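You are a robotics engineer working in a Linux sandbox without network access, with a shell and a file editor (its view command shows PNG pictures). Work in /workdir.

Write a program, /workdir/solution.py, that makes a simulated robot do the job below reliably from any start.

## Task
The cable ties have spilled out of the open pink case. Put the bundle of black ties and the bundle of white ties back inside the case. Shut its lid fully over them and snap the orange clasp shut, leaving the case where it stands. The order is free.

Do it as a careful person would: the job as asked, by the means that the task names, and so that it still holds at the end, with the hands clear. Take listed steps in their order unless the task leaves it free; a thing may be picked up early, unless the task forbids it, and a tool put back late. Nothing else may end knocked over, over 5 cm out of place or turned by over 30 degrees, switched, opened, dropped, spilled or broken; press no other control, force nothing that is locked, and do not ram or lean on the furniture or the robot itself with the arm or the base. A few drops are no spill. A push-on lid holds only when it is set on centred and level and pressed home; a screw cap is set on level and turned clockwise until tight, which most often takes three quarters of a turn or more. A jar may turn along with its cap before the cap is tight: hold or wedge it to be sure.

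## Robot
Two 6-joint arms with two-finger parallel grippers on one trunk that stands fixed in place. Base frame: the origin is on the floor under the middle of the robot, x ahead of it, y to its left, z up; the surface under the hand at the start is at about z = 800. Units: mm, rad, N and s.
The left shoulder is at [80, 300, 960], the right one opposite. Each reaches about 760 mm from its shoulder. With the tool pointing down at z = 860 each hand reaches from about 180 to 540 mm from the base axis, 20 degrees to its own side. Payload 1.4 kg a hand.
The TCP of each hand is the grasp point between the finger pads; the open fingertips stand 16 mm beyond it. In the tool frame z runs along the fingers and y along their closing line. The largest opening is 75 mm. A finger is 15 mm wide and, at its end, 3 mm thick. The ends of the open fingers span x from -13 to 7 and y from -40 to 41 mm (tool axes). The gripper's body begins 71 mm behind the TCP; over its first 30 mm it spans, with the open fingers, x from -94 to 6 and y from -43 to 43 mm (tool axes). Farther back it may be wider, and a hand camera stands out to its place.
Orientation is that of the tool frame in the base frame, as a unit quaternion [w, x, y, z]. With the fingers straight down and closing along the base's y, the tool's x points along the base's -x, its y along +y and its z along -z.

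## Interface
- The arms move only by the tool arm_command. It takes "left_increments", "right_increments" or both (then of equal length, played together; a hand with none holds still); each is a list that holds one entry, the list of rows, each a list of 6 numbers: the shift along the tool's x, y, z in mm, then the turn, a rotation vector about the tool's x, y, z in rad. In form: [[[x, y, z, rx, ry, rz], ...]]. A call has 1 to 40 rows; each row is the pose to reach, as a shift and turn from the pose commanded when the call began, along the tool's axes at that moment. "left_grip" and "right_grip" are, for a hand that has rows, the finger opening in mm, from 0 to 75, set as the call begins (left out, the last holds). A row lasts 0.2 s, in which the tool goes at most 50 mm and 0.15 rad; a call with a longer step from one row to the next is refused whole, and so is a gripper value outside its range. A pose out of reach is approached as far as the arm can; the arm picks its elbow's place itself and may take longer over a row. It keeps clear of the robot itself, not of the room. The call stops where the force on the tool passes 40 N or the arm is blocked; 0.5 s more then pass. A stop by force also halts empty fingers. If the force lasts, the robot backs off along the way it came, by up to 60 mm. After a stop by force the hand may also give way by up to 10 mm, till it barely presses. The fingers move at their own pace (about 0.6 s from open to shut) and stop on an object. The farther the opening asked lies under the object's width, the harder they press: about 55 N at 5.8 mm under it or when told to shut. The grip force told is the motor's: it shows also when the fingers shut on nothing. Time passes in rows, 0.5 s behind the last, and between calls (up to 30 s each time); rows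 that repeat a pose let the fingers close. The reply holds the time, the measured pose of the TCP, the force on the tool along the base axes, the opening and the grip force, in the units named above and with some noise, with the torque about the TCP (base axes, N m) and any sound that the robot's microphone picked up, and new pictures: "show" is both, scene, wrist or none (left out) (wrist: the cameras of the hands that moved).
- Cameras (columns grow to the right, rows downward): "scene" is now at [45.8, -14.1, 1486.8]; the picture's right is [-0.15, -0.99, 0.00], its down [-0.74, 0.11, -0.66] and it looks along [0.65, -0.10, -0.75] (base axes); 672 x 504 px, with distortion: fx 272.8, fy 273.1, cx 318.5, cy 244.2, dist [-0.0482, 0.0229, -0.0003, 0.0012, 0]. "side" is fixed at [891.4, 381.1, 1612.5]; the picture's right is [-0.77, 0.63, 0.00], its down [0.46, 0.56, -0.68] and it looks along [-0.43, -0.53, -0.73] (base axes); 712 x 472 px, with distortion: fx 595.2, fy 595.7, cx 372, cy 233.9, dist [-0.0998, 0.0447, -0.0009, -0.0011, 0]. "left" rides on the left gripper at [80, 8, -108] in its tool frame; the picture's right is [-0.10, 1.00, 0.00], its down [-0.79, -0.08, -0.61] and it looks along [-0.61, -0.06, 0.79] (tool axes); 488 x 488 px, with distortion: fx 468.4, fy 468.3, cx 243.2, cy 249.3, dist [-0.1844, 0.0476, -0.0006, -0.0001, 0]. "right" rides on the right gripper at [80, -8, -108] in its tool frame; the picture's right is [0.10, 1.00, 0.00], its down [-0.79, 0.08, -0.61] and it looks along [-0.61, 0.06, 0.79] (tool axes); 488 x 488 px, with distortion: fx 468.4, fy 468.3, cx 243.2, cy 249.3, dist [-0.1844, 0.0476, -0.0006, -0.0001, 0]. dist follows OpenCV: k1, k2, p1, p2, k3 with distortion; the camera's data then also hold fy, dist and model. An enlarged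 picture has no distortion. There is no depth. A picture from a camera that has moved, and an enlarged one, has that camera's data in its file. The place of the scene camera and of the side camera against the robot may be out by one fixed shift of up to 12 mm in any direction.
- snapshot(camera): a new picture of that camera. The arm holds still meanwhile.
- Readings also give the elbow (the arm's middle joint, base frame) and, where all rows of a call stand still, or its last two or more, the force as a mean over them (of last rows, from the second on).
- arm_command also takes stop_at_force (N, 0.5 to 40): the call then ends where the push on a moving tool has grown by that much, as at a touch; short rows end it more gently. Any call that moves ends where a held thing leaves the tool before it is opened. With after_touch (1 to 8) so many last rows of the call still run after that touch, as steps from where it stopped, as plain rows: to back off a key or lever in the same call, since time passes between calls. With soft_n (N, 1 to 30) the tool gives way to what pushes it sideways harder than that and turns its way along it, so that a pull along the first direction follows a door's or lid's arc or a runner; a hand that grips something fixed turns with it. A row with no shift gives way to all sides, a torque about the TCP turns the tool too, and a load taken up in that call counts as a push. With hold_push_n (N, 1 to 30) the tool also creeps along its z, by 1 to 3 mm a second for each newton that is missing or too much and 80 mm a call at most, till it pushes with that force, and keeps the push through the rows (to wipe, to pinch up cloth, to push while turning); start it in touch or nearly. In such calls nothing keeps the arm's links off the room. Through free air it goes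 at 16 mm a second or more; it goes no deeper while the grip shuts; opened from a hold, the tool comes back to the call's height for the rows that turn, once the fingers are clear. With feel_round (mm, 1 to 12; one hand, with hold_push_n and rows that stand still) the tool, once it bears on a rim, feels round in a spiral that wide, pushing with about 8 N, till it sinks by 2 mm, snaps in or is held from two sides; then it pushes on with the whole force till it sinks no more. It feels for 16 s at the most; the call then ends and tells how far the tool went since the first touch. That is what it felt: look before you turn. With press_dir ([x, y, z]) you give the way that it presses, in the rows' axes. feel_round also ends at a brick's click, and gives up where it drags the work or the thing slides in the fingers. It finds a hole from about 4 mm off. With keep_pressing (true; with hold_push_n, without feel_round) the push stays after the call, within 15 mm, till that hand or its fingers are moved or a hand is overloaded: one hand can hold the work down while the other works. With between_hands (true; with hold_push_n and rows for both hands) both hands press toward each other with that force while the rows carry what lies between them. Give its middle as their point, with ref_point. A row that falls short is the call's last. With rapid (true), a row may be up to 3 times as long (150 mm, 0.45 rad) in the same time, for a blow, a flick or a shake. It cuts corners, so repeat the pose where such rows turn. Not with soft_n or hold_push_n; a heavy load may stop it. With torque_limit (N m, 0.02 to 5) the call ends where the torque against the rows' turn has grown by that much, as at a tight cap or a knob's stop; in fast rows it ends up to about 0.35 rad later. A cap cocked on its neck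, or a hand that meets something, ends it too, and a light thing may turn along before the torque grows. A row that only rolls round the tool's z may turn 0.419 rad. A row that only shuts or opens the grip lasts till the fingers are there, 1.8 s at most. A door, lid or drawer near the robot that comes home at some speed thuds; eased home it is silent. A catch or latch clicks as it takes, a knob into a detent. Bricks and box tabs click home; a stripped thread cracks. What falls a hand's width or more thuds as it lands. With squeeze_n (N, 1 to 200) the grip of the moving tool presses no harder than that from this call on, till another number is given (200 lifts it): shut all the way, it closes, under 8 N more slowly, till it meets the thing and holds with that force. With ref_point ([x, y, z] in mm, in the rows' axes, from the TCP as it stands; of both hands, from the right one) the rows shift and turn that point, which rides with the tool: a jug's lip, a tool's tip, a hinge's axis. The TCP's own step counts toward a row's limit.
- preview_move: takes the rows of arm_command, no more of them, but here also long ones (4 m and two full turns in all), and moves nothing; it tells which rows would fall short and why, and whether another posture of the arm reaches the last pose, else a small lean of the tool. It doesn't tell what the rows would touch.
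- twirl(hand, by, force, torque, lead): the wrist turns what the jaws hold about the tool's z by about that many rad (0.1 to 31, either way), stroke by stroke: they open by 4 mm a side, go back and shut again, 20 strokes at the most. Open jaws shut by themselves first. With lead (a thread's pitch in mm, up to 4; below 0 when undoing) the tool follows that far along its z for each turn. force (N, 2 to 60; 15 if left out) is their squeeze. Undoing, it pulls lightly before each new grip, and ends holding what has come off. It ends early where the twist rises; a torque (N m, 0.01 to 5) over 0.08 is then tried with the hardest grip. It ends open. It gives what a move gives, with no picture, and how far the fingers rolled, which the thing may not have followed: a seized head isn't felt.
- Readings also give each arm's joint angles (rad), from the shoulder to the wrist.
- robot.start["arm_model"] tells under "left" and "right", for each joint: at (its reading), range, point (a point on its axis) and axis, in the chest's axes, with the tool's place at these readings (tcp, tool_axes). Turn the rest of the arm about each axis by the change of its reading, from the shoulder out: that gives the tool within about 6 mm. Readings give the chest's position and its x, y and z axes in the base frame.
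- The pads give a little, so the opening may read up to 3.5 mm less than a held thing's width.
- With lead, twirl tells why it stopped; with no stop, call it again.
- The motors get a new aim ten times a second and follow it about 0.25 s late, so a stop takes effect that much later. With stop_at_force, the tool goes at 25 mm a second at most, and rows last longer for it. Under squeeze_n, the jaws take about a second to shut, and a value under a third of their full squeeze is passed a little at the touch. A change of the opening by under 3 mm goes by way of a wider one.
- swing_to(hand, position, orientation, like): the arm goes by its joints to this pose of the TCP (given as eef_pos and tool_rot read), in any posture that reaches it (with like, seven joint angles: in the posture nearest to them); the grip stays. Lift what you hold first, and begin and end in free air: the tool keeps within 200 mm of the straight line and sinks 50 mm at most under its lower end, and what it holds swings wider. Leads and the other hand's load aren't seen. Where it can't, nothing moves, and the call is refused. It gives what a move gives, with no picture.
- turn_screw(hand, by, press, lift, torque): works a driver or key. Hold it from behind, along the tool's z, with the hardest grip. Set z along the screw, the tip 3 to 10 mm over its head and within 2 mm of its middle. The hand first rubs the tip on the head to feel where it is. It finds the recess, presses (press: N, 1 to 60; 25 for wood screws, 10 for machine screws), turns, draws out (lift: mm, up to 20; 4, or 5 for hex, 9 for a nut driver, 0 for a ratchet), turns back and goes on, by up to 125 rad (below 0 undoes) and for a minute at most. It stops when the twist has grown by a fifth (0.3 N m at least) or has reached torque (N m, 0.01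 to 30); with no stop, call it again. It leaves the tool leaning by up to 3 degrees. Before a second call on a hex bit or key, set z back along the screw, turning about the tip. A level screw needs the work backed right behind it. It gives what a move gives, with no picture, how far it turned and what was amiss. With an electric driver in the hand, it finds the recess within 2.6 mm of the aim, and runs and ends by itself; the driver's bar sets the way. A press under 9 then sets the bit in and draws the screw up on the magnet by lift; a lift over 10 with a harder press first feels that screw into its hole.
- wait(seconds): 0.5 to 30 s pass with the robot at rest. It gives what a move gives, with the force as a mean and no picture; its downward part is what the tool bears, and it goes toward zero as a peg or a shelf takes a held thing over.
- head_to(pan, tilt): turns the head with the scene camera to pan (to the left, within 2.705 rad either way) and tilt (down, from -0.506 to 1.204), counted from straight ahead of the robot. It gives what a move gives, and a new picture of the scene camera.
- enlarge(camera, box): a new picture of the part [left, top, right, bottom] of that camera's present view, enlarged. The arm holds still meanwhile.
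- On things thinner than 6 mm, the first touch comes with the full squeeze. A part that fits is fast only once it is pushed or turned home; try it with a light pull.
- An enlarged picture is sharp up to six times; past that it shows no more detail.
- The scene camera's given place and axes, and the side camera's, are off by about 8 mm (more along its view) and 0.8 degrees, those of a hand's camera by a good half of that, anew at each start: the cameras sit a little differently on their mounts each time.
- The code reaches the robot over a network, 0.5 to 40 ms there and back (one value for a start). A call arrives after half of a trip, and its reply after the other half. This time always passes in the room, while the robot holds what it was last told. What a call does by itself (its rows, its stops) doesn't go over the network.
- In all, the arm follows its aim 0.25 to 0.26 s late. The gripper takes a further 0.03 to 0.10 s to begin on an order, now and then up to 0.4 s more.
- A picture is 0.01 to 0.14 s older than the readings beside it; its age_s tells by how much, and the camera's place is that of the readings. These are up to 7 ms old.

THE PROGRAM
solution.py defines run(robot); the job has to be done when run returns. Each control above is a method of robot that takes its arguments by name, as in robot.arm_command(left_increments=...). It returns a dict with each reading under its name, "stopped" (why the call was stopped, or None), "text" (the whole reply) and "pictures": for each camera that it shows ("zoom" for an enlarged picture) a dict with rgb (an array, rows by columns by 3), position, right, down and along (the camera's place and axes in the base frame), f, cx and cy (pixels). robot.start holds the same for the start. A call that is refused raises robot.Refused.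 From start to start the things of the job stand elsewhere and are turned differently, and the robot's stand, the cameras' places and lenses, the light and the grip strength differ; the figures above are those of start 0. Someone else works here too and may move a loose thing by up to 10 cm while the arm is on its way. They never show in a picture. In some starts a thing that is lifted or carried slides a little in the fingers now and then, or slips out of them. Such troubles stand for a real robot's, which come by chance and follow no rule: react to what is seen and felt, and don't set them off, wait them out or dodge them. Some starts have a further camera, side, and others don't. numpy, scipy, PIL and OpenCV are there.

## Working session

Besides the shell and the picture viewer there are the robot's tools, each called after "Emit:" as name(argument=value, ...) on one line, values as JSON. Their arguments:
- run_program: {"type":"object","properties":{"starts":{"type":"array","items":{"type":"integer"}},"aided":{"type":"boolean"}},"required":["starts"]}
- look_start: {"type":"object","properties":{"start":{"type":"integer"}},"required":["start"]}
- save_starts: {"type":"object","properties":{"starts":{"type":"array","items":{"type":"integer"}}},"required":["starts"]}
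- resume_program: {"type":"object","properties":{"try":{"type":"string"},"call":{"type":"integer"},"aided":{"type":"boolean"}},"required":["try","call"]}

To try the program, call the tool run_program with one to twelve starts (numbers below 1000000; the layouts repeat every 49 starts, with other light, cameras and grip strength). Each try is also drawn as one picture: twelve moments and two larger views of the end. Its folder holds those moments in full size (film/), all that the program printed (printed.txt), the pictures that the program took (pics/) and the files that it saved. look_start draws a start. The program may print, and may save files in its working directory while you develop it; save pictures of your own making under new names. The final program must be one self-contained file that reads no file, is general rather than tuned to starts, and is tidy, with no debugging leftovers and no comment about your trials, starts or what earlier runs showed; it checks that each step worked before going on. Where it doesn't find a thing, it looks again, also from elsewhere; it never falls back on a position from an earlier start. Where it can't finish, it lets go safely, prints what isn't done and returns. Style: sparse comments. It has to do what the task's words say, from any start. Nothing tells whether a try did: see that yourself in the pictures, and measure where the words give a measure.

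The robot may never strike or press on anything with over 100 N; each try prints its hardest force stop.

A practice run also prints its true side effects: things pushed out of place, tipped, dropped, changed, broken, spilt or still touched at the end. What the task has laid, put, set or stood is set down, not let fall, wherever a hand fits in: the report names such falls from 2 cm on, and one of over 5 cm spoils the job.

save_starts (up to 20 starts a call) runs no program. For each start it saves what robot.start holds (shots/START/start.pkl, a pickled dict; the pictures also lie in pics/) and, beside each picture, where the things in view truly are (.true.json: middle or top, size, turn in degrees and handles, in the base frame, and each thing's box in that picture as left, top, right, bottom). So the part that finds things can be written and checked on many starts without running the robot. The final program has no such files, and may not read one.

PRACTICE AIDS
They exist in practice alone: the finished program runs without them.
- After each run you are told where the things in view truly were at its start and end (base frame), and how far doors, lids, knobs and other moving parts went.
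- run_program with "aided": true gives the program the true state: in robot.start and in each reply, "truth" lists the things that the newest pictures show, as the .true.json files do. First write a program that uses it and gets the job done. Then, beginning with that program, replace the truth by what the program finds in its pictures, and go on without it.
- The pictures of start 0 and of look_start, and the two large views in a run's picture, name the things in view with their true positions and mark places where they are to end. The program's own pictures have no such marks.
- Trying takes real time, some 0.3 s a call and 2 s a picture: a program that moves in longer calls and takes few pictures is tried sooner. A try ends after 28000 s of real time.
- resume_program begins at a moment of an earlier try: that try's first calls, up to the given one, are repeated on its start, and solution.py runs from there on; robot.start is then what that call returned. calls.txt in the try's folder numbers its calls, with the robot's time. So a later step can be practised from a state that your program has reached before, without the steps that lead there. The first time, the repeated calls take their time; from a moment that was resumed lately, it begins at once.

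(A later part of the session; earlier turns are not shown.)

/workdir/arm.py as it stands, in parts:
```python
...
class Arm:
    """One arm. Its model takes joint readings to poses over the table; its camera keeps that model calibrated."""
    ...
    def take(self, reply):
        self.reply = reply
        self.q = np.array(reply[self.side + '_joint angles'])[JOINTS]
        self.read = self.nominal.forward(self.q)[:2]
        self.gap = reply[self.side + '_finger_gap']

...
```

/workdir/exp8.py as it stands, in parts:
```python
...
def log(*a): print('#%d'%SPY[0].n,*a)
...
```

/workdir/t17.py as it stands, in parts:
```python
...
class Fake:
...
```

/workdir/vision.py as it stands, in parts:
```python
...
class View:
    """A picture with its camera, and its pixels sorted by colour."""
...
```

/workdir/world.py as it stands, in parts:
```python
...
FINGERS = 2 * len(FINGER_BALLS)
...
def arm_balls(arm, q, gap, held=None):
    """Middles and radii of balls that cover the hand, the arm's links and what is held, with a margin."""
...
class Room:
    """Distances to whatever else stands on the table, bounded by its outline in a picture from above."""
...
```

```bash
cd /workdir && cat > t25.py <<'EOF'
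import pickle,sys
from task import *
import task
from t17 import Fake
np.set_printoptions(suppress=True,precision=1,linewidth=200)
L=pickle.load(open('runs/020_start44/log.pkl','rb'))
arm=Arm(Fake(L[0][2]),'right')
T={}
st=[np.array(t['centre']) for l in L for t in l[2].get('truth',[]) if t['name']=='wound stator']
print([t for t in L[0][2]['truth'] if t['name']=='wound stator'][0])
st=np.unique(np.round(np.array(st)/4)*4,axis=0); st=st[(st[:,1]>-345)]; print(st.T)
for i in (48,50,53,55,58,61,63):
    arm.take(L[i][2]); b,r=arm_balls(arm,arm.q,0)
    d=b[:,None]-st; dist=np.maximum(np.hypot(d[...,0],d[...,1])-44,np.abs(d[...,2])-24)
    k,j=np.unravel_index((dist-r[:,None]).argmin(),dist.shape); print(i,'ball',k-FINGERS,b[k],'r',r[k],'dist',dist[k,j].round(1),st[j])
w=View(L[15][2]['pictures']['scene']) if 'scene' in L[15][2].get('pictures',{}) else None
print([(i,l[0]) for i,l in enumerate(L) if l[0]=='head_to'])
room=Room(w); i0=int((640-140)/7)
for i in range(i0-6,i0+14,2): print(140+7*i,room.height[i,52:68].astype(int))
print(-700+7*np.arange(52,68))
EOF
OMP_NUM_THREADS=1 python3 t25.py
```

```text
{'name': 'wound stator', 'centre': [370.0, -329.0, 824.0], 'size': [85.0, 85.0, 49.0], 'yaw': 178.0, 'tilt': 0, 'foot_top_z': [800.0, 849.0]}
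[[ 368.  416.  456.  456.  456.  504.  504.  504.  544.  544.  592.  592.  632.  632.  676.  680.  680.  680.  720.  720.  768.  768.  808.  808.  856.]
 [-328. -328. -332. -328. -328. -336. -332. -328. -328. -328. -328. -328. -328. -328. -332. -332. -328. -328. -328. -328. -332. -328. -328. -328. -328.]
 [ 824.  860.  896.  824.  896.  936.  936.  860.  824.  896.  860.  936.  824.  896.  936.  936.  860.  936.  824.  896.  936.  860.  824.  896.  860.]]
48 ball 2 [ 684.5 -273.4  945.4] r 21.08 dist 10.8 [ 680. -328.  936.]
50 ball 2 [ 695.3 -272.5  921.4] r 21.08 dist 13.6 [ 680. -328.  936.]
53 ball 2 [ 699.3 -273.5  913.8] r 21.08 dist 13.8 [ 680. -328.  936.]
55 ball 2 [ 693.6 -275.   913.2] r 21.08 dist 10.7 [ 680. -328.  936.]
58 ball 2 [ 680.4 -274.6  918.7] r 21.08 dist 9.4 [ 680. -328.  936.]
61 ball 2 [ 661.6 -273.5  928.7] r 21.08 dist 13.6 [ 680. -328.  936.]
63 ball 1 [ 637.8 -272.2  929.3] r 21.08 dist 12.1 [ 632. -328.  896.]
[(3, 'head_to'), (15, 'head_to')]
595 [165 165 165 165 165   0   0   0   0   0   0   0   0   0   0  70]
609 [165 165 165 165   0   0   0   0   0   0   0   0   0   0   0  63]
623 [165 165 165 165 165 165   0   0   0   0   0   0   7  42  42  49]
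637 [165 165 165 165 165 165   0   0   0   0   0   0  21  28  35  84]
651 [165 165 165 165 165 165 165   0   0   0   0   0   7  21  56  84]
665 [165 165 165 165 165 165   0   0   0   0   0   0   0  14  70  77]
679 [165 165 165 165 165   0   0   0   0   0   0   0   0  49  63  63]
693 [165 165 165 165 165   0   0   0   0   0   0   0  28  42  56  56]
707 [165 165 165 165 165   0   0   0   0   0   0   0  28  35  42  42]
721 [165 165 165 165 165 165   0   0   0   0   0  14  21  28  28  28]
[-336 -329 -322 -315 -308 -301 -294 -287 -280 -273 -266 -259 -252 -245 -238 -231]
```

```bash
cd /workdir; ls; wc -l *.py; cat kin.py
```

```text
arm.py
base0.py
build.py
dev.py
doc.txt
exp1.py
exp2.py
exp3.py
exp4.py
exp5.py
exp6.py
exp7.py
exp8.py
exp9.py
fit0.pkl
fit0.py
fit1.py
kin.py
lay.py
mont.py
off.py
old
pics
pics.py
plan.py
runs
shots
solution.py
spy.py
start0
summ.py
t1.py
t10.py
t11.py
t12.py
t13.py
t14.py
t15.py
t16.py
t17.py
t18.py
t19.py
t2.py
t20.py
t21.py
t22.py
t23.py
t24.py
t25.py
t3.py
t4.py
t5.py
t6.py
t7.py
t8.py
t9.py
task.py
v
vision.py
world.py
   151 arm.py
    38 base0.py
    16 build.py
    52 dev.py
    18 exp1.py
    22 exp2.py
    32 exp3.py
    79 exp4.py
     9 exp5.py
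    27 exp6.py
    18 exp7.py
    37 exp8.py
     9 exp9.py
   107 fit0.py
    54 fit1.py
    99 kin.py
    10 lay.py
    15 mont.py
    34 off.py
     8 pics.py
   280 plan.py
  1414 solution.py
    72 spy.py
    12 summ.py
    34 t1.py
    21 t10.py
    22 t11.py
    11 t12.py
    19 t13.py
    15 t14.py
    29 t15.py
    11 t16.py
    31 t17.py
    18 t18.py
    22 t19.py
    12 t2.py
    20 t20.py
    16 t21.py
    14 t22.py
    12 t23.py
     6 t24.py
    20 t25.py
     9 t3.py
    25 t4.py
    13 t5.py
    25 t6.py
    26 t7.py
    38 t8.py
    13 t9.py
   323 task.py
   300 vision.py
   156 world.py
  3874 total
import copy
import numpy as np
from scipy.spatial.transform import Rotation as Rot

TABLE = 800.0
UP = np.array([0.0, 0.0, 1.0])
DOWN_TOOL = np.diag([-1.0, 1.0, -1.0])
JOINTS = [0, 1, 3, 4, 5, 6]


def rot(v):
    return Rot.from_rotvec(np.reshape(v, (-1, 3))).as_matrix().reshape(*np.shape(v), 3)


def rotvec(R):
    return Rot.from_matrix(R).as_rotvec()


def unit(v):
    v = np.asarray(v, float)
    return v / np.maximum(np.linalg.norm(v, axis=-1, keepdims=True), 1e-9)


def wrap(a):
    return (a + np.pi) % (2 * np.pi) - np.pi


def dot(a, b):
    return (a * b).sum(-1)


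class Kinematics:
    """Closed-form kinematics of one arm, with its lengths taken from the robot's own model."""

    def __init__(self, start, side):
        m = start['arm_model'][side]
        pts = np.array(m['point'], float)[JOINTS] + start['chest position']
        axes = unit(np.array(m['axis'], float)[JOINTS])
        at = np.array(m['at'])[JOINTS]
        self.low, self.high = np.array(m['range'])[JOINTS].T
        self.sign = np.sign(axes[0, 2])
        self.base = np.r_[pts[0, :2], pts[1, 2]]
        self.shoulder = np.linalg.norm(pts[1, :2] - pts[0, :2])
        self.upper, self.fore = np.linalg.norm(np.diff(pts[1:4], axis=0), axis=1)
        wrist = pts[5] + axes[5] * dot(pts[4] - pts[5], axes[5])
        self.link = np.linalg.norm(wrist - pts[3])
        self.wrist = np.array(m['tool_axes']) @ (wrist - m['tcp'] - start['chest position'])
        self.bend = at[2] - np.arccos(dot(unit(pts[2] - pts[1]), unit(pts[3] - pts[2])))
        self.offset = np.zeros(6)

    def adjusted(self, x):
        other = copy.copy(self)
        other.offset, other.upper, other.fore, other.base = x[:6], self.upper + x[6], self.fore + x[7], self.base + x[8:11]
        return other

    def forward(self, q):
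        """TCP, tool axes, and the elbow, forearm end and wrist points."""
        q = q + self.offset
        az = self.sign * q[..., 0]
        out = np.stack([np.cos(az), np.sin(az), 0 * az], -1)
        n = np.cross(UP, out)

        def way(pitch):
            return out * np.sin(pitch)[..., None] + UP * np.cos(pitch)[..., None]

        elbow = self.base + self.shoulder * out + self.upper * way(q[..., 1])
        end = elbow + self.fore * way(q[..., 1] + q[..., 2] - self.bend)
        link = way(q[..., 1] + q[..., 2] + q[..., 3])
        wrist = end + self.link * link
        swing = (self.sign * (q[..., 4] - np.pi / 2))[..., None]
        roll = (self.sign * q[..., 5])[..., None]
        z = link * np.cos(swing) - n * np.sin(swing)
        x0 = np.cross(n, link)
        x = x0 * np.cos(roll) + np.cross(z, x0) * np.sin(roll)
        R = np.stack([x, np.cross(z, x), z], -1)
        return wrist - R @ self.wrist, R, np.stack([elbow, end, wrist], -2)

    def inverse(self, p, R):
        """Joint angles, and the room (rad) left to the nearest limit; below 0 is out of reach."""
        w = p + R @ self.wrist - self.base
        az = np.arctan2(w[..., 1], w[..., 0])
        out = np.stack([np.cos(az), np.sin(az), 0 * az], -1)
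        n = np.cross(UP, out)
        x, z = np.broadcast_to(R[..., 0], w.shape), np.broadcast_to(R[..., 2], w.shape)
        side = np.clip(dot(z, n), -1, 1)
        link = unit(z - n * side[..., None])
        x0 = np.cross(n, link)
        roll = np.arctan2(dot(x, np.cross(z, x0)), dot(x, x0))
        end = w - self.link * link
        r, h = dot(end, out) - self.shoulder, end[..., 2]
        c = (r * r + h * h - self.upper ** 2 - self.fore ** 2) / (2 * self.upper * self.fore)
        elbow = np.arccos(np.clip(c, -1, 1))
        q2 = np.arctan2(r, h) - np.arctan2(self.fore * np.sin(elbow), self.upper + self.fore * np.cos(elbow))
        q3 = elbow + self.bend
        q4 = wrap(np.arctan2(dot(link, out), link[..., 2]) - q2 - q3)
        q = np.stack([self.sign * az, q2, q3, q4, np.pi / 2 - self.sign * np.arcsin(side), self.sign * roll], -1)
        q = q - self.offset
        room = np.minimum(q - self.low, self.high - q).min(-1) - 0.05
        return q, np.minimum(room, np.where(c < 1, elbow - max(self.offset[2], 0), 1 - c) - 0.33)
```

```bash
cd /workdir; cat vision.py
```

```text
import copy
import cv2
import numpy as np
from kin import *


def solve(residual, sigma, scales=(None,), steps=6):
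    """Gauss-Newton for offsets from zero with priors sigma; gives them and their covariance.
    Each scale narrows what counts as an inlier; without one, all residuals count and have a spread of 1."""
    sigma = np.asarray(sigma, float)
    x = np.zeros(len(sigma))
    nudges = np.diag(np.clip(sigma, 1e-3, 1.0) * 0.01)
    for scale in scales:
        for _ in range(steps):
            r = residual(x)
            J = np.stack([(residual(x + n) - r) / n.sum() if s else 0 * r for n, s in zip(nudges, sigma)], 1)
            w = 1 / (1 + (r / scale) ** 2) ** 2 / scale ** 2 if scale else np.ones(len(r))
            prior = np.maximum(sigma, 1e-6) ** -2
            cov = np.linalg.inv(J.T @ (J * w[:, None]) + np.diag(prior))
            step = -cov @ (J.T @ (w * r) + prior * x)
            x = x + step
            if np.abs(J @ step).mean() < 0.03 * (scale or 1):
                break
    return x, cov


def sample(image, uv):
    uv = uv.astype(np.float32)
    return cv2.remap(image.astype(np.float32), uv[..., 0], uv[..., 1], cv2.INTER_LINEAR)


def ramp(v, low, high):
    return np.clip((v - low) / (high - low), 0, 1)


class View:
    """A picture with its camera, and its pixels sorted by colour."""

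    def __init__(self, pic):
        self.rgb = cv2.GaussianBlur(pic['rgb'].astype(np.float32), (0, 0), 0.7)
        self.size = np.array(self.rgb.shape[1::-1])
        self.p = np.array(pic['position'], float)
        self.R = Rot.from_matrix(np.array([pic['right'], pic['down'], pic['along']], float).T).as_matrix()
        self.K = np.array([[pic['f'], 0, pic['cx']], [0, pic.get('fy', pic['f']), pic['cy']], [0, 0, 1]])
        self.dist = np.array(pic.get('dist', np.zeros(5)), float)
        self.hidden = np.zeros(self.rgb.shape[:2], np.uint8)
        r, g, b = np.moveaxis(self.rgb, -1, 0)
        total = r + g + b + 15
        self.blueness, self.redness, self.yellowness = (b - r) / total, (r - g) / total, (g - b) / total
        self.blue = (self.blueness > 0.125) & (b > g)
        self.warm = (self.redness > 0.06) & (self.blueness < -0.02) & (r > 50)
        self.orange = self.warm & (self.yellowness > 0.08)
        self.light = total / (np.median(total[self.blue]) if self.blue.sum() > 500 else 330)

    def moved(self, turn, shift):
        other = copy.copy(self)
        other.R, other.p = turn @ self.R, self.p + shift
        return other

    def flat(self, uv):
        uv = np.asarray(uv, float).reshape(-1, 1, 2)
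        if not len(uv):
            return np.zeros((0, 2))
        return cv2.undistortPointsIter(uv, self.K, self.dist, None, None, (3, 20, 1e-8)).reshape(-1, 2)

    def pixels(self, points):
        c = (np.asarray(points, float) - self.p) @ self.R
        n = c[..., :2] / np.maximum(c[..., 2:], 1.0)
        r2 = np.minimum(dot(n, n), 1.0 if self.dist[0] < -0.12 else 4.0)[..., None]
        k1, k2, p1, p2, k3 = self.dist
        n = n * (1 + r2 * (k1 + r2 * (k2 + r2 * k3)) + 2 * (n @ [p2, p1])[..., None]) + r2 * [p2, p1]
        return np.clip(n * self.K[[0, 1], [0, 1]] + self.K[:2, 2], -9000, 9000)

    def on_plane(self, uv, z):
        n = self.flat(uv)
        rays = np.c_[n, np.ones(len(n))] @ self.R.T
        return self.p + rays * ((z - self.p[2]) / np.minimum(rays[:, 2:], -0.05))

    def hide(self, solids, grow=9):
        mask = np.zeros_like(self.hidden)
        for v in solids:
            cv2.fillConvexPoly(mask, cv2.convexHull(self.pixels(v).astype(np.int32)), 1)
        self.hidden = self.hidden | cv2.dilate(mask, np.ones((grow, grow), np.uint8))


def outline(view, inside, outside, channel):
    """Sub-pixel points where the one mask borders on the other."""
    mask = cv2.morphologyEx(inside.astype(np.uint8), cv2.MORPH_OPEN, np.ones((3, 3), np.uint8))
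    rings = [c[:, 0] for c in cv2.findContours(mask, cv2.RETR_LIST, cv2.CHAIN_APPROX_NONE)[0] if len(c) > 60]
    if not rings:
        return np.zeros((0, 2))
    uv = np.concatenate(rings)
    uv = uv[::max(2, len(uv) // 900)]
    soft = cv2.GaussianBlur(mask.astype(np.float32), (0, 0), 1.5)
    normal = -unit(np.stack([cv2.Sobel(soft, -1, *d)[uv[:, 1], uv[:, 0]] for d in ((1, 0), (0, 1))], -1))
    t = np.arange(-4, 4.1, 0.5)
    across = uv[:, None] + normal[:, None] * t[:, None]
    good = (sample(outside, across)[:, -2:].min(1) > 0.5) & (sample(mask, across)[:, 0] > 0.5)
    good &= view.hidden[uv[:, 1], uv[:, 0]] == 0
    drop = np.maximum(-np.diff(sample(channel, across), axis=1), 0) ** 2
    offset = drop @ (t[1:] - 0.25) / (drop.sum(1) + 1e-6)
    return view.flat((uv + normal * offset[:, None])[good])


def outside_by(solids, R, t, points):
    """Signed distance of picture points from the joint silhouette of convex solids."""
    best = np.full(len(points), np.inf)
    for v in solids:
        c = v @ R.T + t
        n = c[:, :2] / np.maximum(c[:, 2:], 5)
        hull = n[cv2.convexHull((n * 1000).astype(np.float32), returnPoints=False)[:, 0]]
        edge = np.roll(hull, -1, 0) - hull
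        normal = unit(edge[:, ::-1] * [1, -1])
        best = np.minimum(best, (points @ normal.T - dot(hull, normal)).max(1))
    return best


def block(xs, ys, zs):
    return np.array([(x, y, z) for x in xs for y in ys for z in zs], float)


def slab(half_x, half_y, zs, radius, bevels):
    a = np.linspace(0, np.pi / 2, 4)
    layers = ((zs[0], bevels[0]), (zs[0] + bevels[0], 0), (zs[1] - bevels[1], 0), (zs[1], bevels[1]))
    return np.concatenate([np.c_[sx * (half_x - radius + (radius - inset) * np.cos(a)),
                                 sy * (half_y - radius + (radius - inset) * np.sin(a)), z + 0 * a]
                           for z, inset in layers for sx in (-1, 1) for sy in (-1, 1)])


class Case:
    """The case's own frame: origin on the table under its middle, x toward the clasp, y toward the lid's hinge."""
    HINGE = np.array([0.0, 58.0, 36.0])
    PIVOT = np.array([98.0, 0.0, 16.0])
    LID_OPEN, CLASP_OPEN = np.radians([110, 70])
    BODY = [slab(95, 55, (0, 36), 12, (4.7, 1.3)), block((-64, -36), (56, 60), (34, 38)),
            block((36, 64), (56, 60), (34, 38))]
    LID = [slab(96.5, 56.5, (36.4, 44.6), 3.4, (1.7, 1.7)), block((-17.5, 17.5), (-68.5, -50), (38.6, 43.4)),
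           block((90, 103.6), (-14.8, 14.8), (37.4, 42.1))]
    CLASP = [block((96, 100), (-16, 16), (14, 18)), block((98, 108), (-12.7, 12.7), (18.8, 19.6)),
             block((105.5, 108.1), (-12.7, 12.7), (19.6, 47.3)), block((98.8, 108.1), (-12.7, 12.7), (43.4, 47.3))]

    def __init__(self, xy, yaw, lid=LID_OPEN, clasp=CLASP_OPEN):
        self.p, self.yaw, self.lid, self.clasp = np.array([xy[0], xy[1], TABLE]), yaw, lid, clasp
        self.R = rot([0, 0, yaw])

    def changed(self, x):
        return Case(self.p[:2] + x[:2], self.yaw + x[2], self.lid + x[3], self.clasp + x[4])

    def world(self, v):
        return np.asarray(v, float) @ self.R.T + self.p

    def local(self, v):
        return (v - self.p) @ self.R

    def on_lid(self, v, angle=None):
        turn = rot([-(self.lid if angle is None else angle), 0, 0])
        return self.world((np.asarray(v, float) - self.HINGE) @ turn.T + self.HINGE)

    def on_clasp(self, v, angle=None):
        turn = rot(np.multiply.outer(self.clasp if angle is None else angle, [0, 1, 0]))
        return self.world((turn @ (np.asarray(v, float) - self.PIVOT)[..., None])[..., 0] + self.PIVOT)

    def pink(self):
        return [self.world(v) for v in self.BODY] + [self.on_lid(v) for v in self.LID]

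    def orange(self):
        return [self.on_clasp(v) for v in self.CLASP]


class Fit:
    """The case's outline fitted to a picture. camera: how far its turn and place may be off; loose: likewise the
    case's place, turn, lid and clasp. Holds the corrected view and case, and how much outline (mm) agrees."""

    def __init__(self, view, case, camera, loose, scales=(12, 4, 1.2)):
        r, g, b = np.moveaxis(view.rgb, -1, 0)
        rim = outline(view, view.warm, view.blue, r - b)
        seam = outline(view, view.orange, view.warm & ~view.orange, g - b)
        distance = np.linalg.norm(case.p - view.p)

        def residual(x):
            seen, c = view.moved(rot(x[:3]), x[3:6]), case.changed(x[6:])
            R, t = seen.R.T, -seen.R.T @ seen.p
            clasp = outside_by(c.orange(), R, t, np.r_[rim, seam])
            return distance * np.r_[np.minimum(outside_by(c.pink(), R, t, rim), clasp[:len(rim)]), clasp[len(rim):]]

        near = np.abs(residual(np.zeros(11))) < 6 * scales[0]
        rim, seam = rim[near[:len(rim)]], seam[near[len(rim):]]
        self.view, self.case, self.length, self.share = view, case, 0, 0.0
        if len(rim) >= 30:
            sigma = [camera[0]] * 3 + [camera[1]] * 3 + [loose[0], *loose]
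            x, cov = solve(residual, sigma, scales)
            others = [x[10], *np.linspace(0, Case.CLASP_OPEN, 15) - case.clasp]
            best = others[np.argmin([np.minimum(np.abs(residual(np.r_[x[:10], a])), 3).sum() for a in others])]
            if abs(best - x[10]) > 0.1:
                case = case.changed([0, 0, 0, 0, best])
                x, cov = solve(residual, sigma, scales)
            miss = np.abs(residual(x))[:len(rim)]
            self.view, self.case, self.cov = view.moved(rot(x[:3]), x[3:6]), case.changed(x[6:]), cov
            self.length = 4 * len(np.unique(np.floor(rim[miss < 1.5] * distance / 4), axis=0))
            self.share = (miss < 1.5).sum() / max(1, (miss < 25).sum())
        self.good = self.length > 170 and self.share > 0.55


def guess_cases(view, lids):
    """Rough poses of the case, best first, from the largest pink patch."""
    pink = view.warm & (view.yellowness < 0.04) & (view.light > 0.45)
    pink = cv2.morphologyEx(pink.astype(np.uint8), cv2.MORPH_OPEN, np.ones((5, 5), np.uint8))
    count, labels, stats, _ = cv2.connectedComponentsWithStats(cv2.dilate(pink, np.ones((11, 11), np.uint8)))
    if count < 2:
        return []
    patch = (labels == 1 + np.argmax(stats[1:, 4])) & (pink > 0)
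    middle = view.on_plane(np.argwhere(patch).mean(0)[::-1], TABLE + 40)[0]
    clasp = cv2.morphologyEx(view.orange.astype(np.uint8), cv2.MORPH_OPEN, np.ones((3, 3), np.uint8)) > 0

    def drawn(solids):
        blank = copy.copy(view)
        blank.hidden = np.zeros_like(view.hidden)
        blank.hide(solids, 1)
        return (blank.hidden > 0) & (view.hidden == 0)

    found = []
    for lid in lids:
        for yaw in np.radians(np.arange(0, 360, 10)):
            case = Case(middle, yaw, lid)
            for _ in range(2):
                mask = drawn(case.pink())
                if mask.any():
                    shift = middle - view.on_plane(np.argwhere(mask).mean(0)[::-1], TABLE + 40)[0]
                    case = Case(case.p + shift, yaw, lid)
            mask = drawn(case.pink())
            reach = drawn([case.world(block((90, 135), (-25, 25), (0, 45)))])
            found.append(((mask & patch).sum() / (mask | patch).sum() + 0.05 * ((reach & clasp).sum() > 15), case))
    return [c for score, c in sorted(found, key=lambda f: -f[0]) if score > 0.4]


FINGER_RIM = np.array([(7.7, 6.5, -5), (7.7, 2.7, 16), (7.7, 0, 16), (-3, 0, 16), (-21, 0, -4)])


def fingertips(view, tcp, R, gap):
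    """Where the two fingertips show in a hand camera's picture; None if they do not stand out."""
    grad = np.stack([cv2.Sobel(view.rgb, -1, 1, 0), cv2.Sobel(view.rgb, -1, 0, 1)], -1) / 8
    shifts = np.stack(np.meshgrid(np.arange(-45, 46.0), np.arange(-45, 46.0)), -1)
    found = []
    for side in (-1, 1):
        corners = view.pixels(tcp + ((FINGER_RIM + [0, gap / 2, 0]) * [1, side, 1]) @ R.T)
        score, count = 0, 0
        for a, b in zip(corners, corners[1:]):
            normal = unit((b - a)[::-1] * [1, -1])
            strength = np.tanh(np.linalg.norm(grad @ normal, axis=-1) / 25)
            strength -= 0.5 * np.tanh(np.linalg.norm(grad @ unit(b - a), axis=-1) / 25)
            for uv in np.linspace(a, b, int(np.linalg.norm(b - a) / 2) + 3)[1:-1]:
                score, count = score + sample(strength, shifts + uv), count + 1
        fine = cv2.resize(score / count, None, fx=5, fy=5, interpolation=cv2.INTER_CUBIC)
        if fine.max() < 0.3:
            return None
        found.append(corners[2] + (np.array(np.unravel_index(fine.argmax(), fine.shape))[::-1] - 2) / 5 - 45)
    return view.flat(found)


class Bundle:
    HALF, HEIGHT = 69.5, 12.0

    def __init__(self, p, yaw, score=1.0):
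        self.p, self.yaw, self.score = np.array(p, float), yaw, score
        self.axis = np.array([np.cos(yaw), np.sin(yaw), 0])

    def points(self, n=7):
        return self.p + np.linspace(-self.HALF, self.HALF, n)[:, None] * self.axis


def bundle_kernel(yaw, cell):
    g = np.arange(-round(88 / cell), round(88 / cell) + 1) * cell
    x, y = np.meshgrid(g, g)
    s, t = np.abs(x * np.cos(yaw) + y * np.sin(yaw)), np.abs(y * np.cos(yaw) - x * np.sin(yaw))
    out = np.maximum(t - (5.0 + 7.5 * s / Bundle.HALF), s - Bundle.HALF)
    inner, ring = ramp(out, 1, -1), ramp(out, 1, 5) * ramp(out, 14, 10)
    return (inner / inner.sum() - ring / ring.sum()).astype(np.float32) / 2


def find_bundle(view, colour, centre, radius, z=TABLE + 6, allowed=None):
    """The best match for a bundle of that colour lying level at height z within radius of centre."""
    grey = ramp(view.blueness, 0.19, 0.11) * ramp(np.abs(view.redness), 0.11, 0.07) * ramp(view.yellowness, 0.2, 0.1)
    like = grey * (ramp(view.light, 0.75, 0.5) if colour == 'black' else ramp(view.light, 0.85, 1.15))
    evidence = (2 * like - 1) * (view.hidden == 0)

    def match(middle, reach, cell, yaws, allowed=None):
        n, rim = int(reach / cell), round(88 / cell)
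        g = np.arange(-n - rim, n + rim + 1) * cell
        grid = np.stack([*np.meshgrid(g + middle[0], g + middle[1]), np.full((len(g),) * 2, z)], -1)
        blur = 0.4 * cell * view.K[0, 0] / np.linalg.norm(np.r_[middle[:2], z] - view.p)
        top = sample(cv2.GaussianBlur(evidence, (0, 0), blur), view.pixels(grid))
        grid = grid[rim:-rim, rim:-rim]
        scores = np.stack([cv2.matchTemplate(top, bundle_kernel(a, cell), cv2.TM_CCORR) for a in yaws])
        if allowed:
            scores[:, ~allowed(grid)] = -1
        k, i, j = np.unravel_index(scores.argmax(), scores.shape)
        return Bundle(grid[i, j], yaws[k], scores.max())

    rough = match(centre, radius, 3.0, np.radians(np.arange(0, 180, 6)), allowed)
    return match(rough.p, 9, 1.0, rough.yaw + np.radians(np.arange(-6, 6.1, 1)))
```

```bash
cd /workdir; cat arm.py world.py
```

```text
import numpy as np
from vision import *


def between(a, b, shift, turn):
    """Poses on the straight way from pose a to pose b, without a."""
    d, w = b[0] - a[0], rotvec(a[1].T @ b[1])
    n = int(np.ceil(max(1, np.linalg.norm(d) / shift, np.linalg.norm(w) / turn)))
    t = np.arange(1, n + 1)[:, None] / n
    return a[0] + t * d, a[1] @ rot(t * w)


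class Arm:
    """One arm. Its model takes joint readings to poses over the table; its camera keeps that model calibrated."""
    PLAY = np.radians([0.18, 0.62, 0.45, 0.33, 0.22, 0.26])
    # Joint offsets, two link lengths, the shoulder's place, the camera's turn and shift on its mount.
    SPREAD = np.r_[np.radians([1.5, 1.5, 1.5, 3.5, 1.5, 3]), 4, 4, 15, 15, 3, [0.005] * 3, [4] * 3]
    DRIFT = np.r_[np.radians([0, 0.05, 0.05, 0.15, 0.1, 0.1]), 0, 0, 0.3, 0.3, 0.8, [0] * 6]

    def __init__(self, robot, side):
        self.robot, self.side = robot, side
        self.model = self.nominal = Kinematics(robot.start, side)
        self.errors, self.cov, self.looks = np.zeros(17), np.diag(self.SPREAD ** 2), 0
        self.take(robot.start)
        self.restart()
        self.held = None

    def take(self, reply):
        self.reply = reply
        self.q = np.array(reply[self.side + '_joint angles'])[JOINTS]
        self.read = self.nominal.forward(self.q)[:2]
        self.gap = reply[self.side + '_finger_gap']

    def restart(self):
        self.aim, self.sent, self.lead, self.trim = self.q, self.q, np.zeros(6), np.zeros(6)

    def pose(self, q=None):
        return self.model.forward(self.q if q is None else q)[:2]

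    def steps(self, a, b, shift, turn):
        """Joint vectors from a to b, without a, between which the tool moves no more than shift and turn."""
        p, R, _ = self.nominal.forward(np.linspace(a, b, 9))
        shifts = np.linalg.norm(np.diff(p, axis=0), axis=1) / shift
        turns = np.linalg.norm(rotvec(R[:-1].swapaxes(1, 2) @ R[1:]), axis=1) / turn
        return np.linspace(a, b, 1 + int(np.ceil(8 * max(*shifts, *turns, 0.01))))[1:]

    def send(self, qs, grip=None, **options):
        """Plays joint vectors as rows. False where the arm was stopped on the way."""
        qs = np.concatenate([self.steps(a, b, 47, 0.14) for a, b in zip([self.sent, *qs], qs)])
        for part in np.split(qs, range(40, len(qs), 40)):
            (p0, R0, _), (p, R, _) = self.nominal.forward(self.sent), self.nominal.forward(part)
            call = dict(options, **{self.side + '_increments': [np.c_[(p - p0) @ R0, rotvec(R0.T @ R)].tolist()]})
            if grip is not None:
                call[self.side + '_grip'] = grip
            self.take(self.robot.arm_command(**call))
            self.sent = part[-1]
            if self.reply['stopped'] or any('out of reach' in key for key in self.reply):
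                self.restart()
                return False
        return True

    def follow(self, path, pace=34, **options):
        """Goes through joint vectors, each joint sent a little ahead to make up for its friction."""
        rows = []
        for q in path:
            for step in self.steps(self.aim, q, pace, min(pace / 200, 0.11)):
                self.lead = np.clip(self.lead + np.clip(2.3 * (step - self.aim), -self.PLAY, self.PLAY), -self.PLAY, self.PLAY)
                self.aim = step
                rows.append(step + self.lead + self.trim)
        return self.send(rows, **options)

    def line(self, p, R=None, **options):
        here = self.pose(self.aim)
        q, room = self.model.inverse(*between(here, (p, here[1] if R is None else R), 36, 0.11))
        return room.min() > -0.1 and self.follow(q, **options)

    def miss(self):
        return self.pose(self.aim)[0] - self.pose()[0]

    def correct(self, gain):
        """Trims the next commands by the smallest joint changes that would cancel the TCP's present miss."""
        J = (self.pose(self.q + 1e-3 * np.eye(6))[0] - self.pose()[0]) / 1e-3
        change = gain * J @ np.linalg.solve(J.T @ J + 900 * np.eye(3), np.clip(self.miss(), -7, 7))
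        self.trim = np.clip(self.trim + change, -0.02, 0.02)
        self.lead = np.clip(self.lead + 1.5 * change, -self.PLAY, self.PLAY)

    def settle(self, tries=3):
        for _ in range(tries):
            if np.linalg.norm(self.miss()) > 1.8:
                self.correct(0.6)
                self.follow([self.aim])

    def trace(self, ps, Rs, pace):
        """Goes through poses one call at a time, correcting as it goes."""
        for p, R in zip(ps, np.broadcast_to(Rs, (len(ps), 3, 3))):
            if not self.line(p, R, pace=pace):
                return False
            self.correct(0.4)
        return True

    def grip(self, gap):
        self.follow([self.aim] * 2, grip=gap)

    def placed(self, view, errors):
        """The hand camera's view, moved to where the model says the camera is."""
        p, R, _ = self.nominal.adjusted(errors).forward(self.q)
        place = p + R @ (self.read[1].T @ (view.p - self.read[0]) + errors[14:])
        return view.moved(R @ rot(errors[11:14]) @ self.read[1].T, place - view.p)

    def update(self, residual, slack=()):
        """Kalman step on the model's errors and on further offsets with spread slack. Gives a surprise score,
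        those offsets, and a function that adopts the result."""
        root = np.linalg.cholesky(self.cov + np.diag(self.DRIFT ** 2))
        u, cov = solve(lambda u: residual(self.errors + root @ u[:17], u[17:] * slack), np.ones(17 + len(slack)))
        errors = self.errors + root @ u[:17]

        def adopt():
            self.errors, self.cov, self.model = errors, root @ cov[:17, :17] @ root.T, self.nominal.adjusted(errors)

        return dot(u, u) + (residual(errors, u[17:] * slack) ** 2).sum(), u[17:] * slack, adopt

    def learn_mount(self, view):
        seen = fingertips(view, *self.read, self.gap) if self.gap > 60 else None
        if seen is not None:
            tips = (FINGER_RIM[2] + [0, self.gap / 2, 0]) * [[1, -1, 1], [1, 1, 1]]

            def residual(errors, _):
                (p, R, _), camera = self.nominal.adjusted(errors).forward(self.q), self.placed(view, errors)
                c = (p + tips @ R.T - camera.p) @ camera.R
                return ((c[:, :2] / c[:, 2:] - seen) * view.K[0, 0]).ravel() / 1.5

            surprise, _, adopt = self.update(residual)
            if surprise < 20:
                adopt()

    def learn_case(self, view, fit, slack):
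        """Matches the model to a fit of the case in this hand's picture; gives the case where it then stands."""
        white = np.linalg.inv(np.linalg.cholesky(fit.cov[:6, :6] * 6))

        def residual(errors, x):
            camera, case = self.placed(view, errors), fit.case.changed(np.r_[x, 0, 0])
            return white @ np.r_[rotvec(fit.case.R @ case.R.T @ camera.R @ fit.view.R.T),
                                 fit.case.world(case.local(camera.p)) - fit.view.p]

        for spread in (slack, 60):
            surprise, x, adopt = self.update(residual, np.array([1, 1, 0.005]) * spread)
            if surprise < 40:
                adopt()
                self.looks += 1
                return fit.case.changed(np.r_[x, 0, 0])
        return None
import cv2
import numpy as np
from scipy import ndimage
from scipy.spatial.distance import cdist
from vision import *

# Balls (x, y, z, radius) in tool axes; a finger's y counts outward from its pad.
FINGER_BALLS = np.array([(x, r, z, r) for z, r, xs in (
    (14.5, 1.5, (-2, 6)), (7, 2.5, (-8, -1, 5)), (-3, 3.5, (-16, -6, 4)), (-15, 4.5, (-25, -11, 3)),
    (-30, 6, (-38, -18, 2)), (-48, 8, (-58, -30, 0)), (-63, 9, (-85, -58, -30, -2))) for x in xs])
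BODY_BALLS = np.array([(x, y, -86, 17) for x in (-80, -44, -8) for y in (-28, 0, 28)]
                      + [(-44, 0, z, 34) for z in (-115, -140, -166)] + [(20, 0, -112, 9), (50, 0, -112, 9)])
FINGERS = 2 * len(FINGER_BALLS)
COARSE = np.r_[0:FINGERS:5, FINGERS:FINGERS + len(BODY_BALLS) + 6]


def hand_balls(side, gap):
    fingers = [(FINGER_BALLS + [0, gap / 2, 0, 0]) * [1, s, 1, 1] for s in (-1, 1)]
    return np.concatenate([*fingers, BODY_BALLS, [(85, 8 if side == 'left' else -8, -113, 16)]])


def arm_balls(arm, q, gap, held=None):
    """Middles and radii of balls that cover the hand, the arm's links and what is held, with a margin."""
    p, R, joints = arm.model.forward(q)
    hand = hand_balls(arm.side, gap)
    links = np.array([(0, 0.5, 0.5), (0, 1, 0), (0.25, 0.75, 0), (0.5, 0.5, 0), (1, 0, 0)]) @ joints
    middles = [p[..., None, :] + hand[:, :3] @ R.swapaxes(-1, -2), links]
    radii = [hand[:, 3] + 0.04 * (16 - hand[:, 2]), [48] * 5]
    if held is not None:
        middles.append(p[..., None, :] + held @ R.swapaxes(-1, -2))
        radii.append([4] * held.shape[-2])
    return np.concatenate(middles, -2), np.concatenate(radii)


def swept(arm, qs, gap):
    balls, radii = arm_balls(arm, np.atleast_2d(qs), gap)
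    return balls[:, COARSE].reshape(-1, 3), np.tile(radii[COARSE], len(balls))


def box_distance(v, low, high):
    d = np.maximum(np.subtract(low, v), v - high)
    return np.sqrt((np.maximum(d, 0) ** 2).sum(-1)) + np.minimum(d.max(-1), 0)


def disc(radius):
    return cv2.getStructuringElement(cv2.MORPH_ELLIPSE, (2 * radius + 1,) * 2)


class Room:
    """Distances to whatever else stands on the table, bounded by its outline in a picture from above."""
    CELL, CORNER, SHAPE = 7.0, np.array([140.0, -700.0, TABLE]), (120, 200, 56)

    def __init__(self, view):
        ground = self.CORNER + self.CELL * np.moveaxis(np.indices((*self.SHAPE[:2], 1)), 0, -1)[:, :, 0]
        levels = self.CELL * np.arange(self.SHAPE[2])

        def below(mask):
            return (sample(mask, view.pixels(ground)) > 0.5).astype(np.uint8)

        def opened(mask, radius):
            return cv2.morphologyEx(mask, cv2.MORPH_OPEN, disc(radius))

        blue = opened(below(view.blue), 2)
        table = np.maximum.accumulate(cv2.fillConvexPoly(blue, cv2.convexHull(cv2.findNonZero(blue)), 1), axis=0)
        taken = below(~view.blue & (view.hidden == 0)) & cv2.dilate(cv2.erode(table, disc(1)), np.ones((1, 61), np.uint8))
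        pale = cv2.morphologyEx(below(~view.blue & ~view.warm & (view.light > 1.2)), cv2.MORPH_CLOSE, disc(2))
        solid = opened(taken & ~cv2.dilate(opened(pale, 4), disc(3)), 1)
        for ring in cv2.findContours(solid, cv2.RETR_EXTERNAL, cv2.CHAIN_APPROX_SIMPLE)[0]:
            solid |= cv2.fillConvexPoly(np.zeros_like(solid), cv2.convexHull(ring), 1) & below(view.hidden)
        depth = self.CELL * cv2.distanceTransform(solid, cv2.DIST_L2, 5)
        cap = np.minimum(5 * cv2.dilate(depth, disc(6)), 165 + np.maximum(depth - 60, 0))
        self.height = 12.0 * taken
        columns = view.pixels(ground[solid > 0][:, None] + levels[:, None] * UP)
        hull = sample(cv2.morphologyEx((~view.blue).astype(np.uint8), cv2.MORPH_CLOSE, disc(3)), columns) > 0.5
        self.height[solid > 0] = np.minimum(cap[solid > 0], self.CELL * np.logical_and.accumulate(hull, 1).sum(1))
        self.build(depth)

    def build(self, depth):
        levels = self.CELL * np.arange(self.SHAPE[2])
        empty = levels >= self.height[..., None]
        self.field = self.CELL * (ndimage.distance_transform_edt(empty) - 0.5)
        self.field[~empty] = -np.minimum(depth[..., None], self.height[..., None] - levels)[~empty]

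    def distance(self, v):
        return ndimage.map_coordinates(self.field, np.moveaxis((v - self.CORNER) / self.CELL, -1, 0), order=1, mode='nearest')


def case_distances(case, v, lid=None, clasp=None):
    """Distances from the case's body, its lid and its clasp; the angles may be arrays."""
    v = case.local(v)
    body = np.maximum(box_distance(v, (-95, -55, 0), (95, 55, 36)), -box_distance(v, (-92, -52, -99), (92, 52, 999)))

    def undo(centre, i, angle):
        d, c, s = v - centre, np.cos(angle), np.sin(angle)
        turned = d.copy()
        turned[..., i], turned[..., 2] = c * d[..., i] - s * d[..., 2], s * d[..., i] + c * d[..., 2]
        return turned + centre

    on_lid = undo(Case.HINGE, 1, case.lid if lid is None else lid)
    on_clasp = undo(Case.PIVOT, 0, case.clasp if clasp is None else clasp)
    return (body, np.min([box_distance(on_lid, b.min(0), b.max(0)) for b in Case.LID], 0),
            np.min([box_distance(on_clasp, b.min(0), b.max(0)) for b in Case.CLASP[2:]], 0))


class World:
    def __init__(self, room, case):
        self.room, self.case, self.bundles, self.other = room, case, {}, None

    def crowding(self, arm, q, gap, held=None, touch=None, skip=None, **angles):
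        """By how many mm the arm comes too near anything. held: points that ride with the tool; touch: the part of
        the case that the fingers may meet; skip: the bundle that does not count."""
        held = arm.held if held is None else held
        balls, radii = arm_balls(arm, q, gap, held)
        finger = np.arange(len(radii)) < FINGERS
        low = finger | (np.arange(len(radii)) >= len(radii) - (0 if held is None else held.shape[-2]))
        near = np.minimum(self.room.distance(balls), balls[..., 2] - TABLE + 12 * low)
        for name, d in zip(('body', 'lid', 'clasp'), case_distances(self.case, balls, **angles)):
            near = np.minimum(near, d + 12 * finger * (name == touch))
        for colour, b in self.bundles.items():
            if colour != skip:
                near = np.minimum(near, box_distance((balls - b.p) @ rot([0, 0, b.yaw]), (-70, -13, -6), (70, 13, 6)) + 4)
        if self.other is not None:
            middles, sizes = self.other
            between_arms = cdist(balls[..., COARSE, :].reshape(-1, 3), middles) - sizes
            near[..., COARSE] = np.minimum(near[..., COARSE], between_arms.min(1).reshape(near[..., COARSE].shape) - 20)
        return (radii - near).max(-1)

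    def shortfall(self, arm, p, R, gap, **options):
        """For each path of poses, the worst lack of clearance or reach in mm; below zero there is room to spare."""
        q, room = arm.model.inverse(p, R)
        lack = -200 * room.min(-1)
        near = lack < 60
        options = {k: v[near] if isinstance(v, np.ndarray) and len(v) == len(near) else v for k, v in options.items()}
        lack[~near] += 60
        lack[near] = np.maximum(lack[near], 0) + np.maximum(self.crowding(arm, q[near], gap, **options).max(-1), np.minimum(lack[near], 0))
        return lack


def strain(lack):
    return 0.4 * np.maximum(lack + 8, 0) + 3 * np.maximum(lack, 0)


def search(spans, cost, first=2000, rounds=5, seed=None):
    """The cheapest point found in a box, by random trials that gather round the best ones."""
    rng = np.random.default_rng(0)
    low, high = np.array(spans, float).T
    x = rng.uniform(low, high, (first, len(low)))
    if seed is not None:
        x[0] = seed
    c = cost(x)
    for k in range(rounds):
        best = np.argsort(c)[:max(4, 32 >> k)]
        step = rng.normal(size=(400, len(low))) * (rng.random((400, len(low))) < 0.5) * (high - low) * 0.15 * 0.65 ** k
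        trial = np.clip(x[rng.choice(best, 400)] + step, low, high)
        x, c = np.r_[x[best], trial], np.r_[c[best], cost(trial)]
    return x[c.argmin()], c.min()
```

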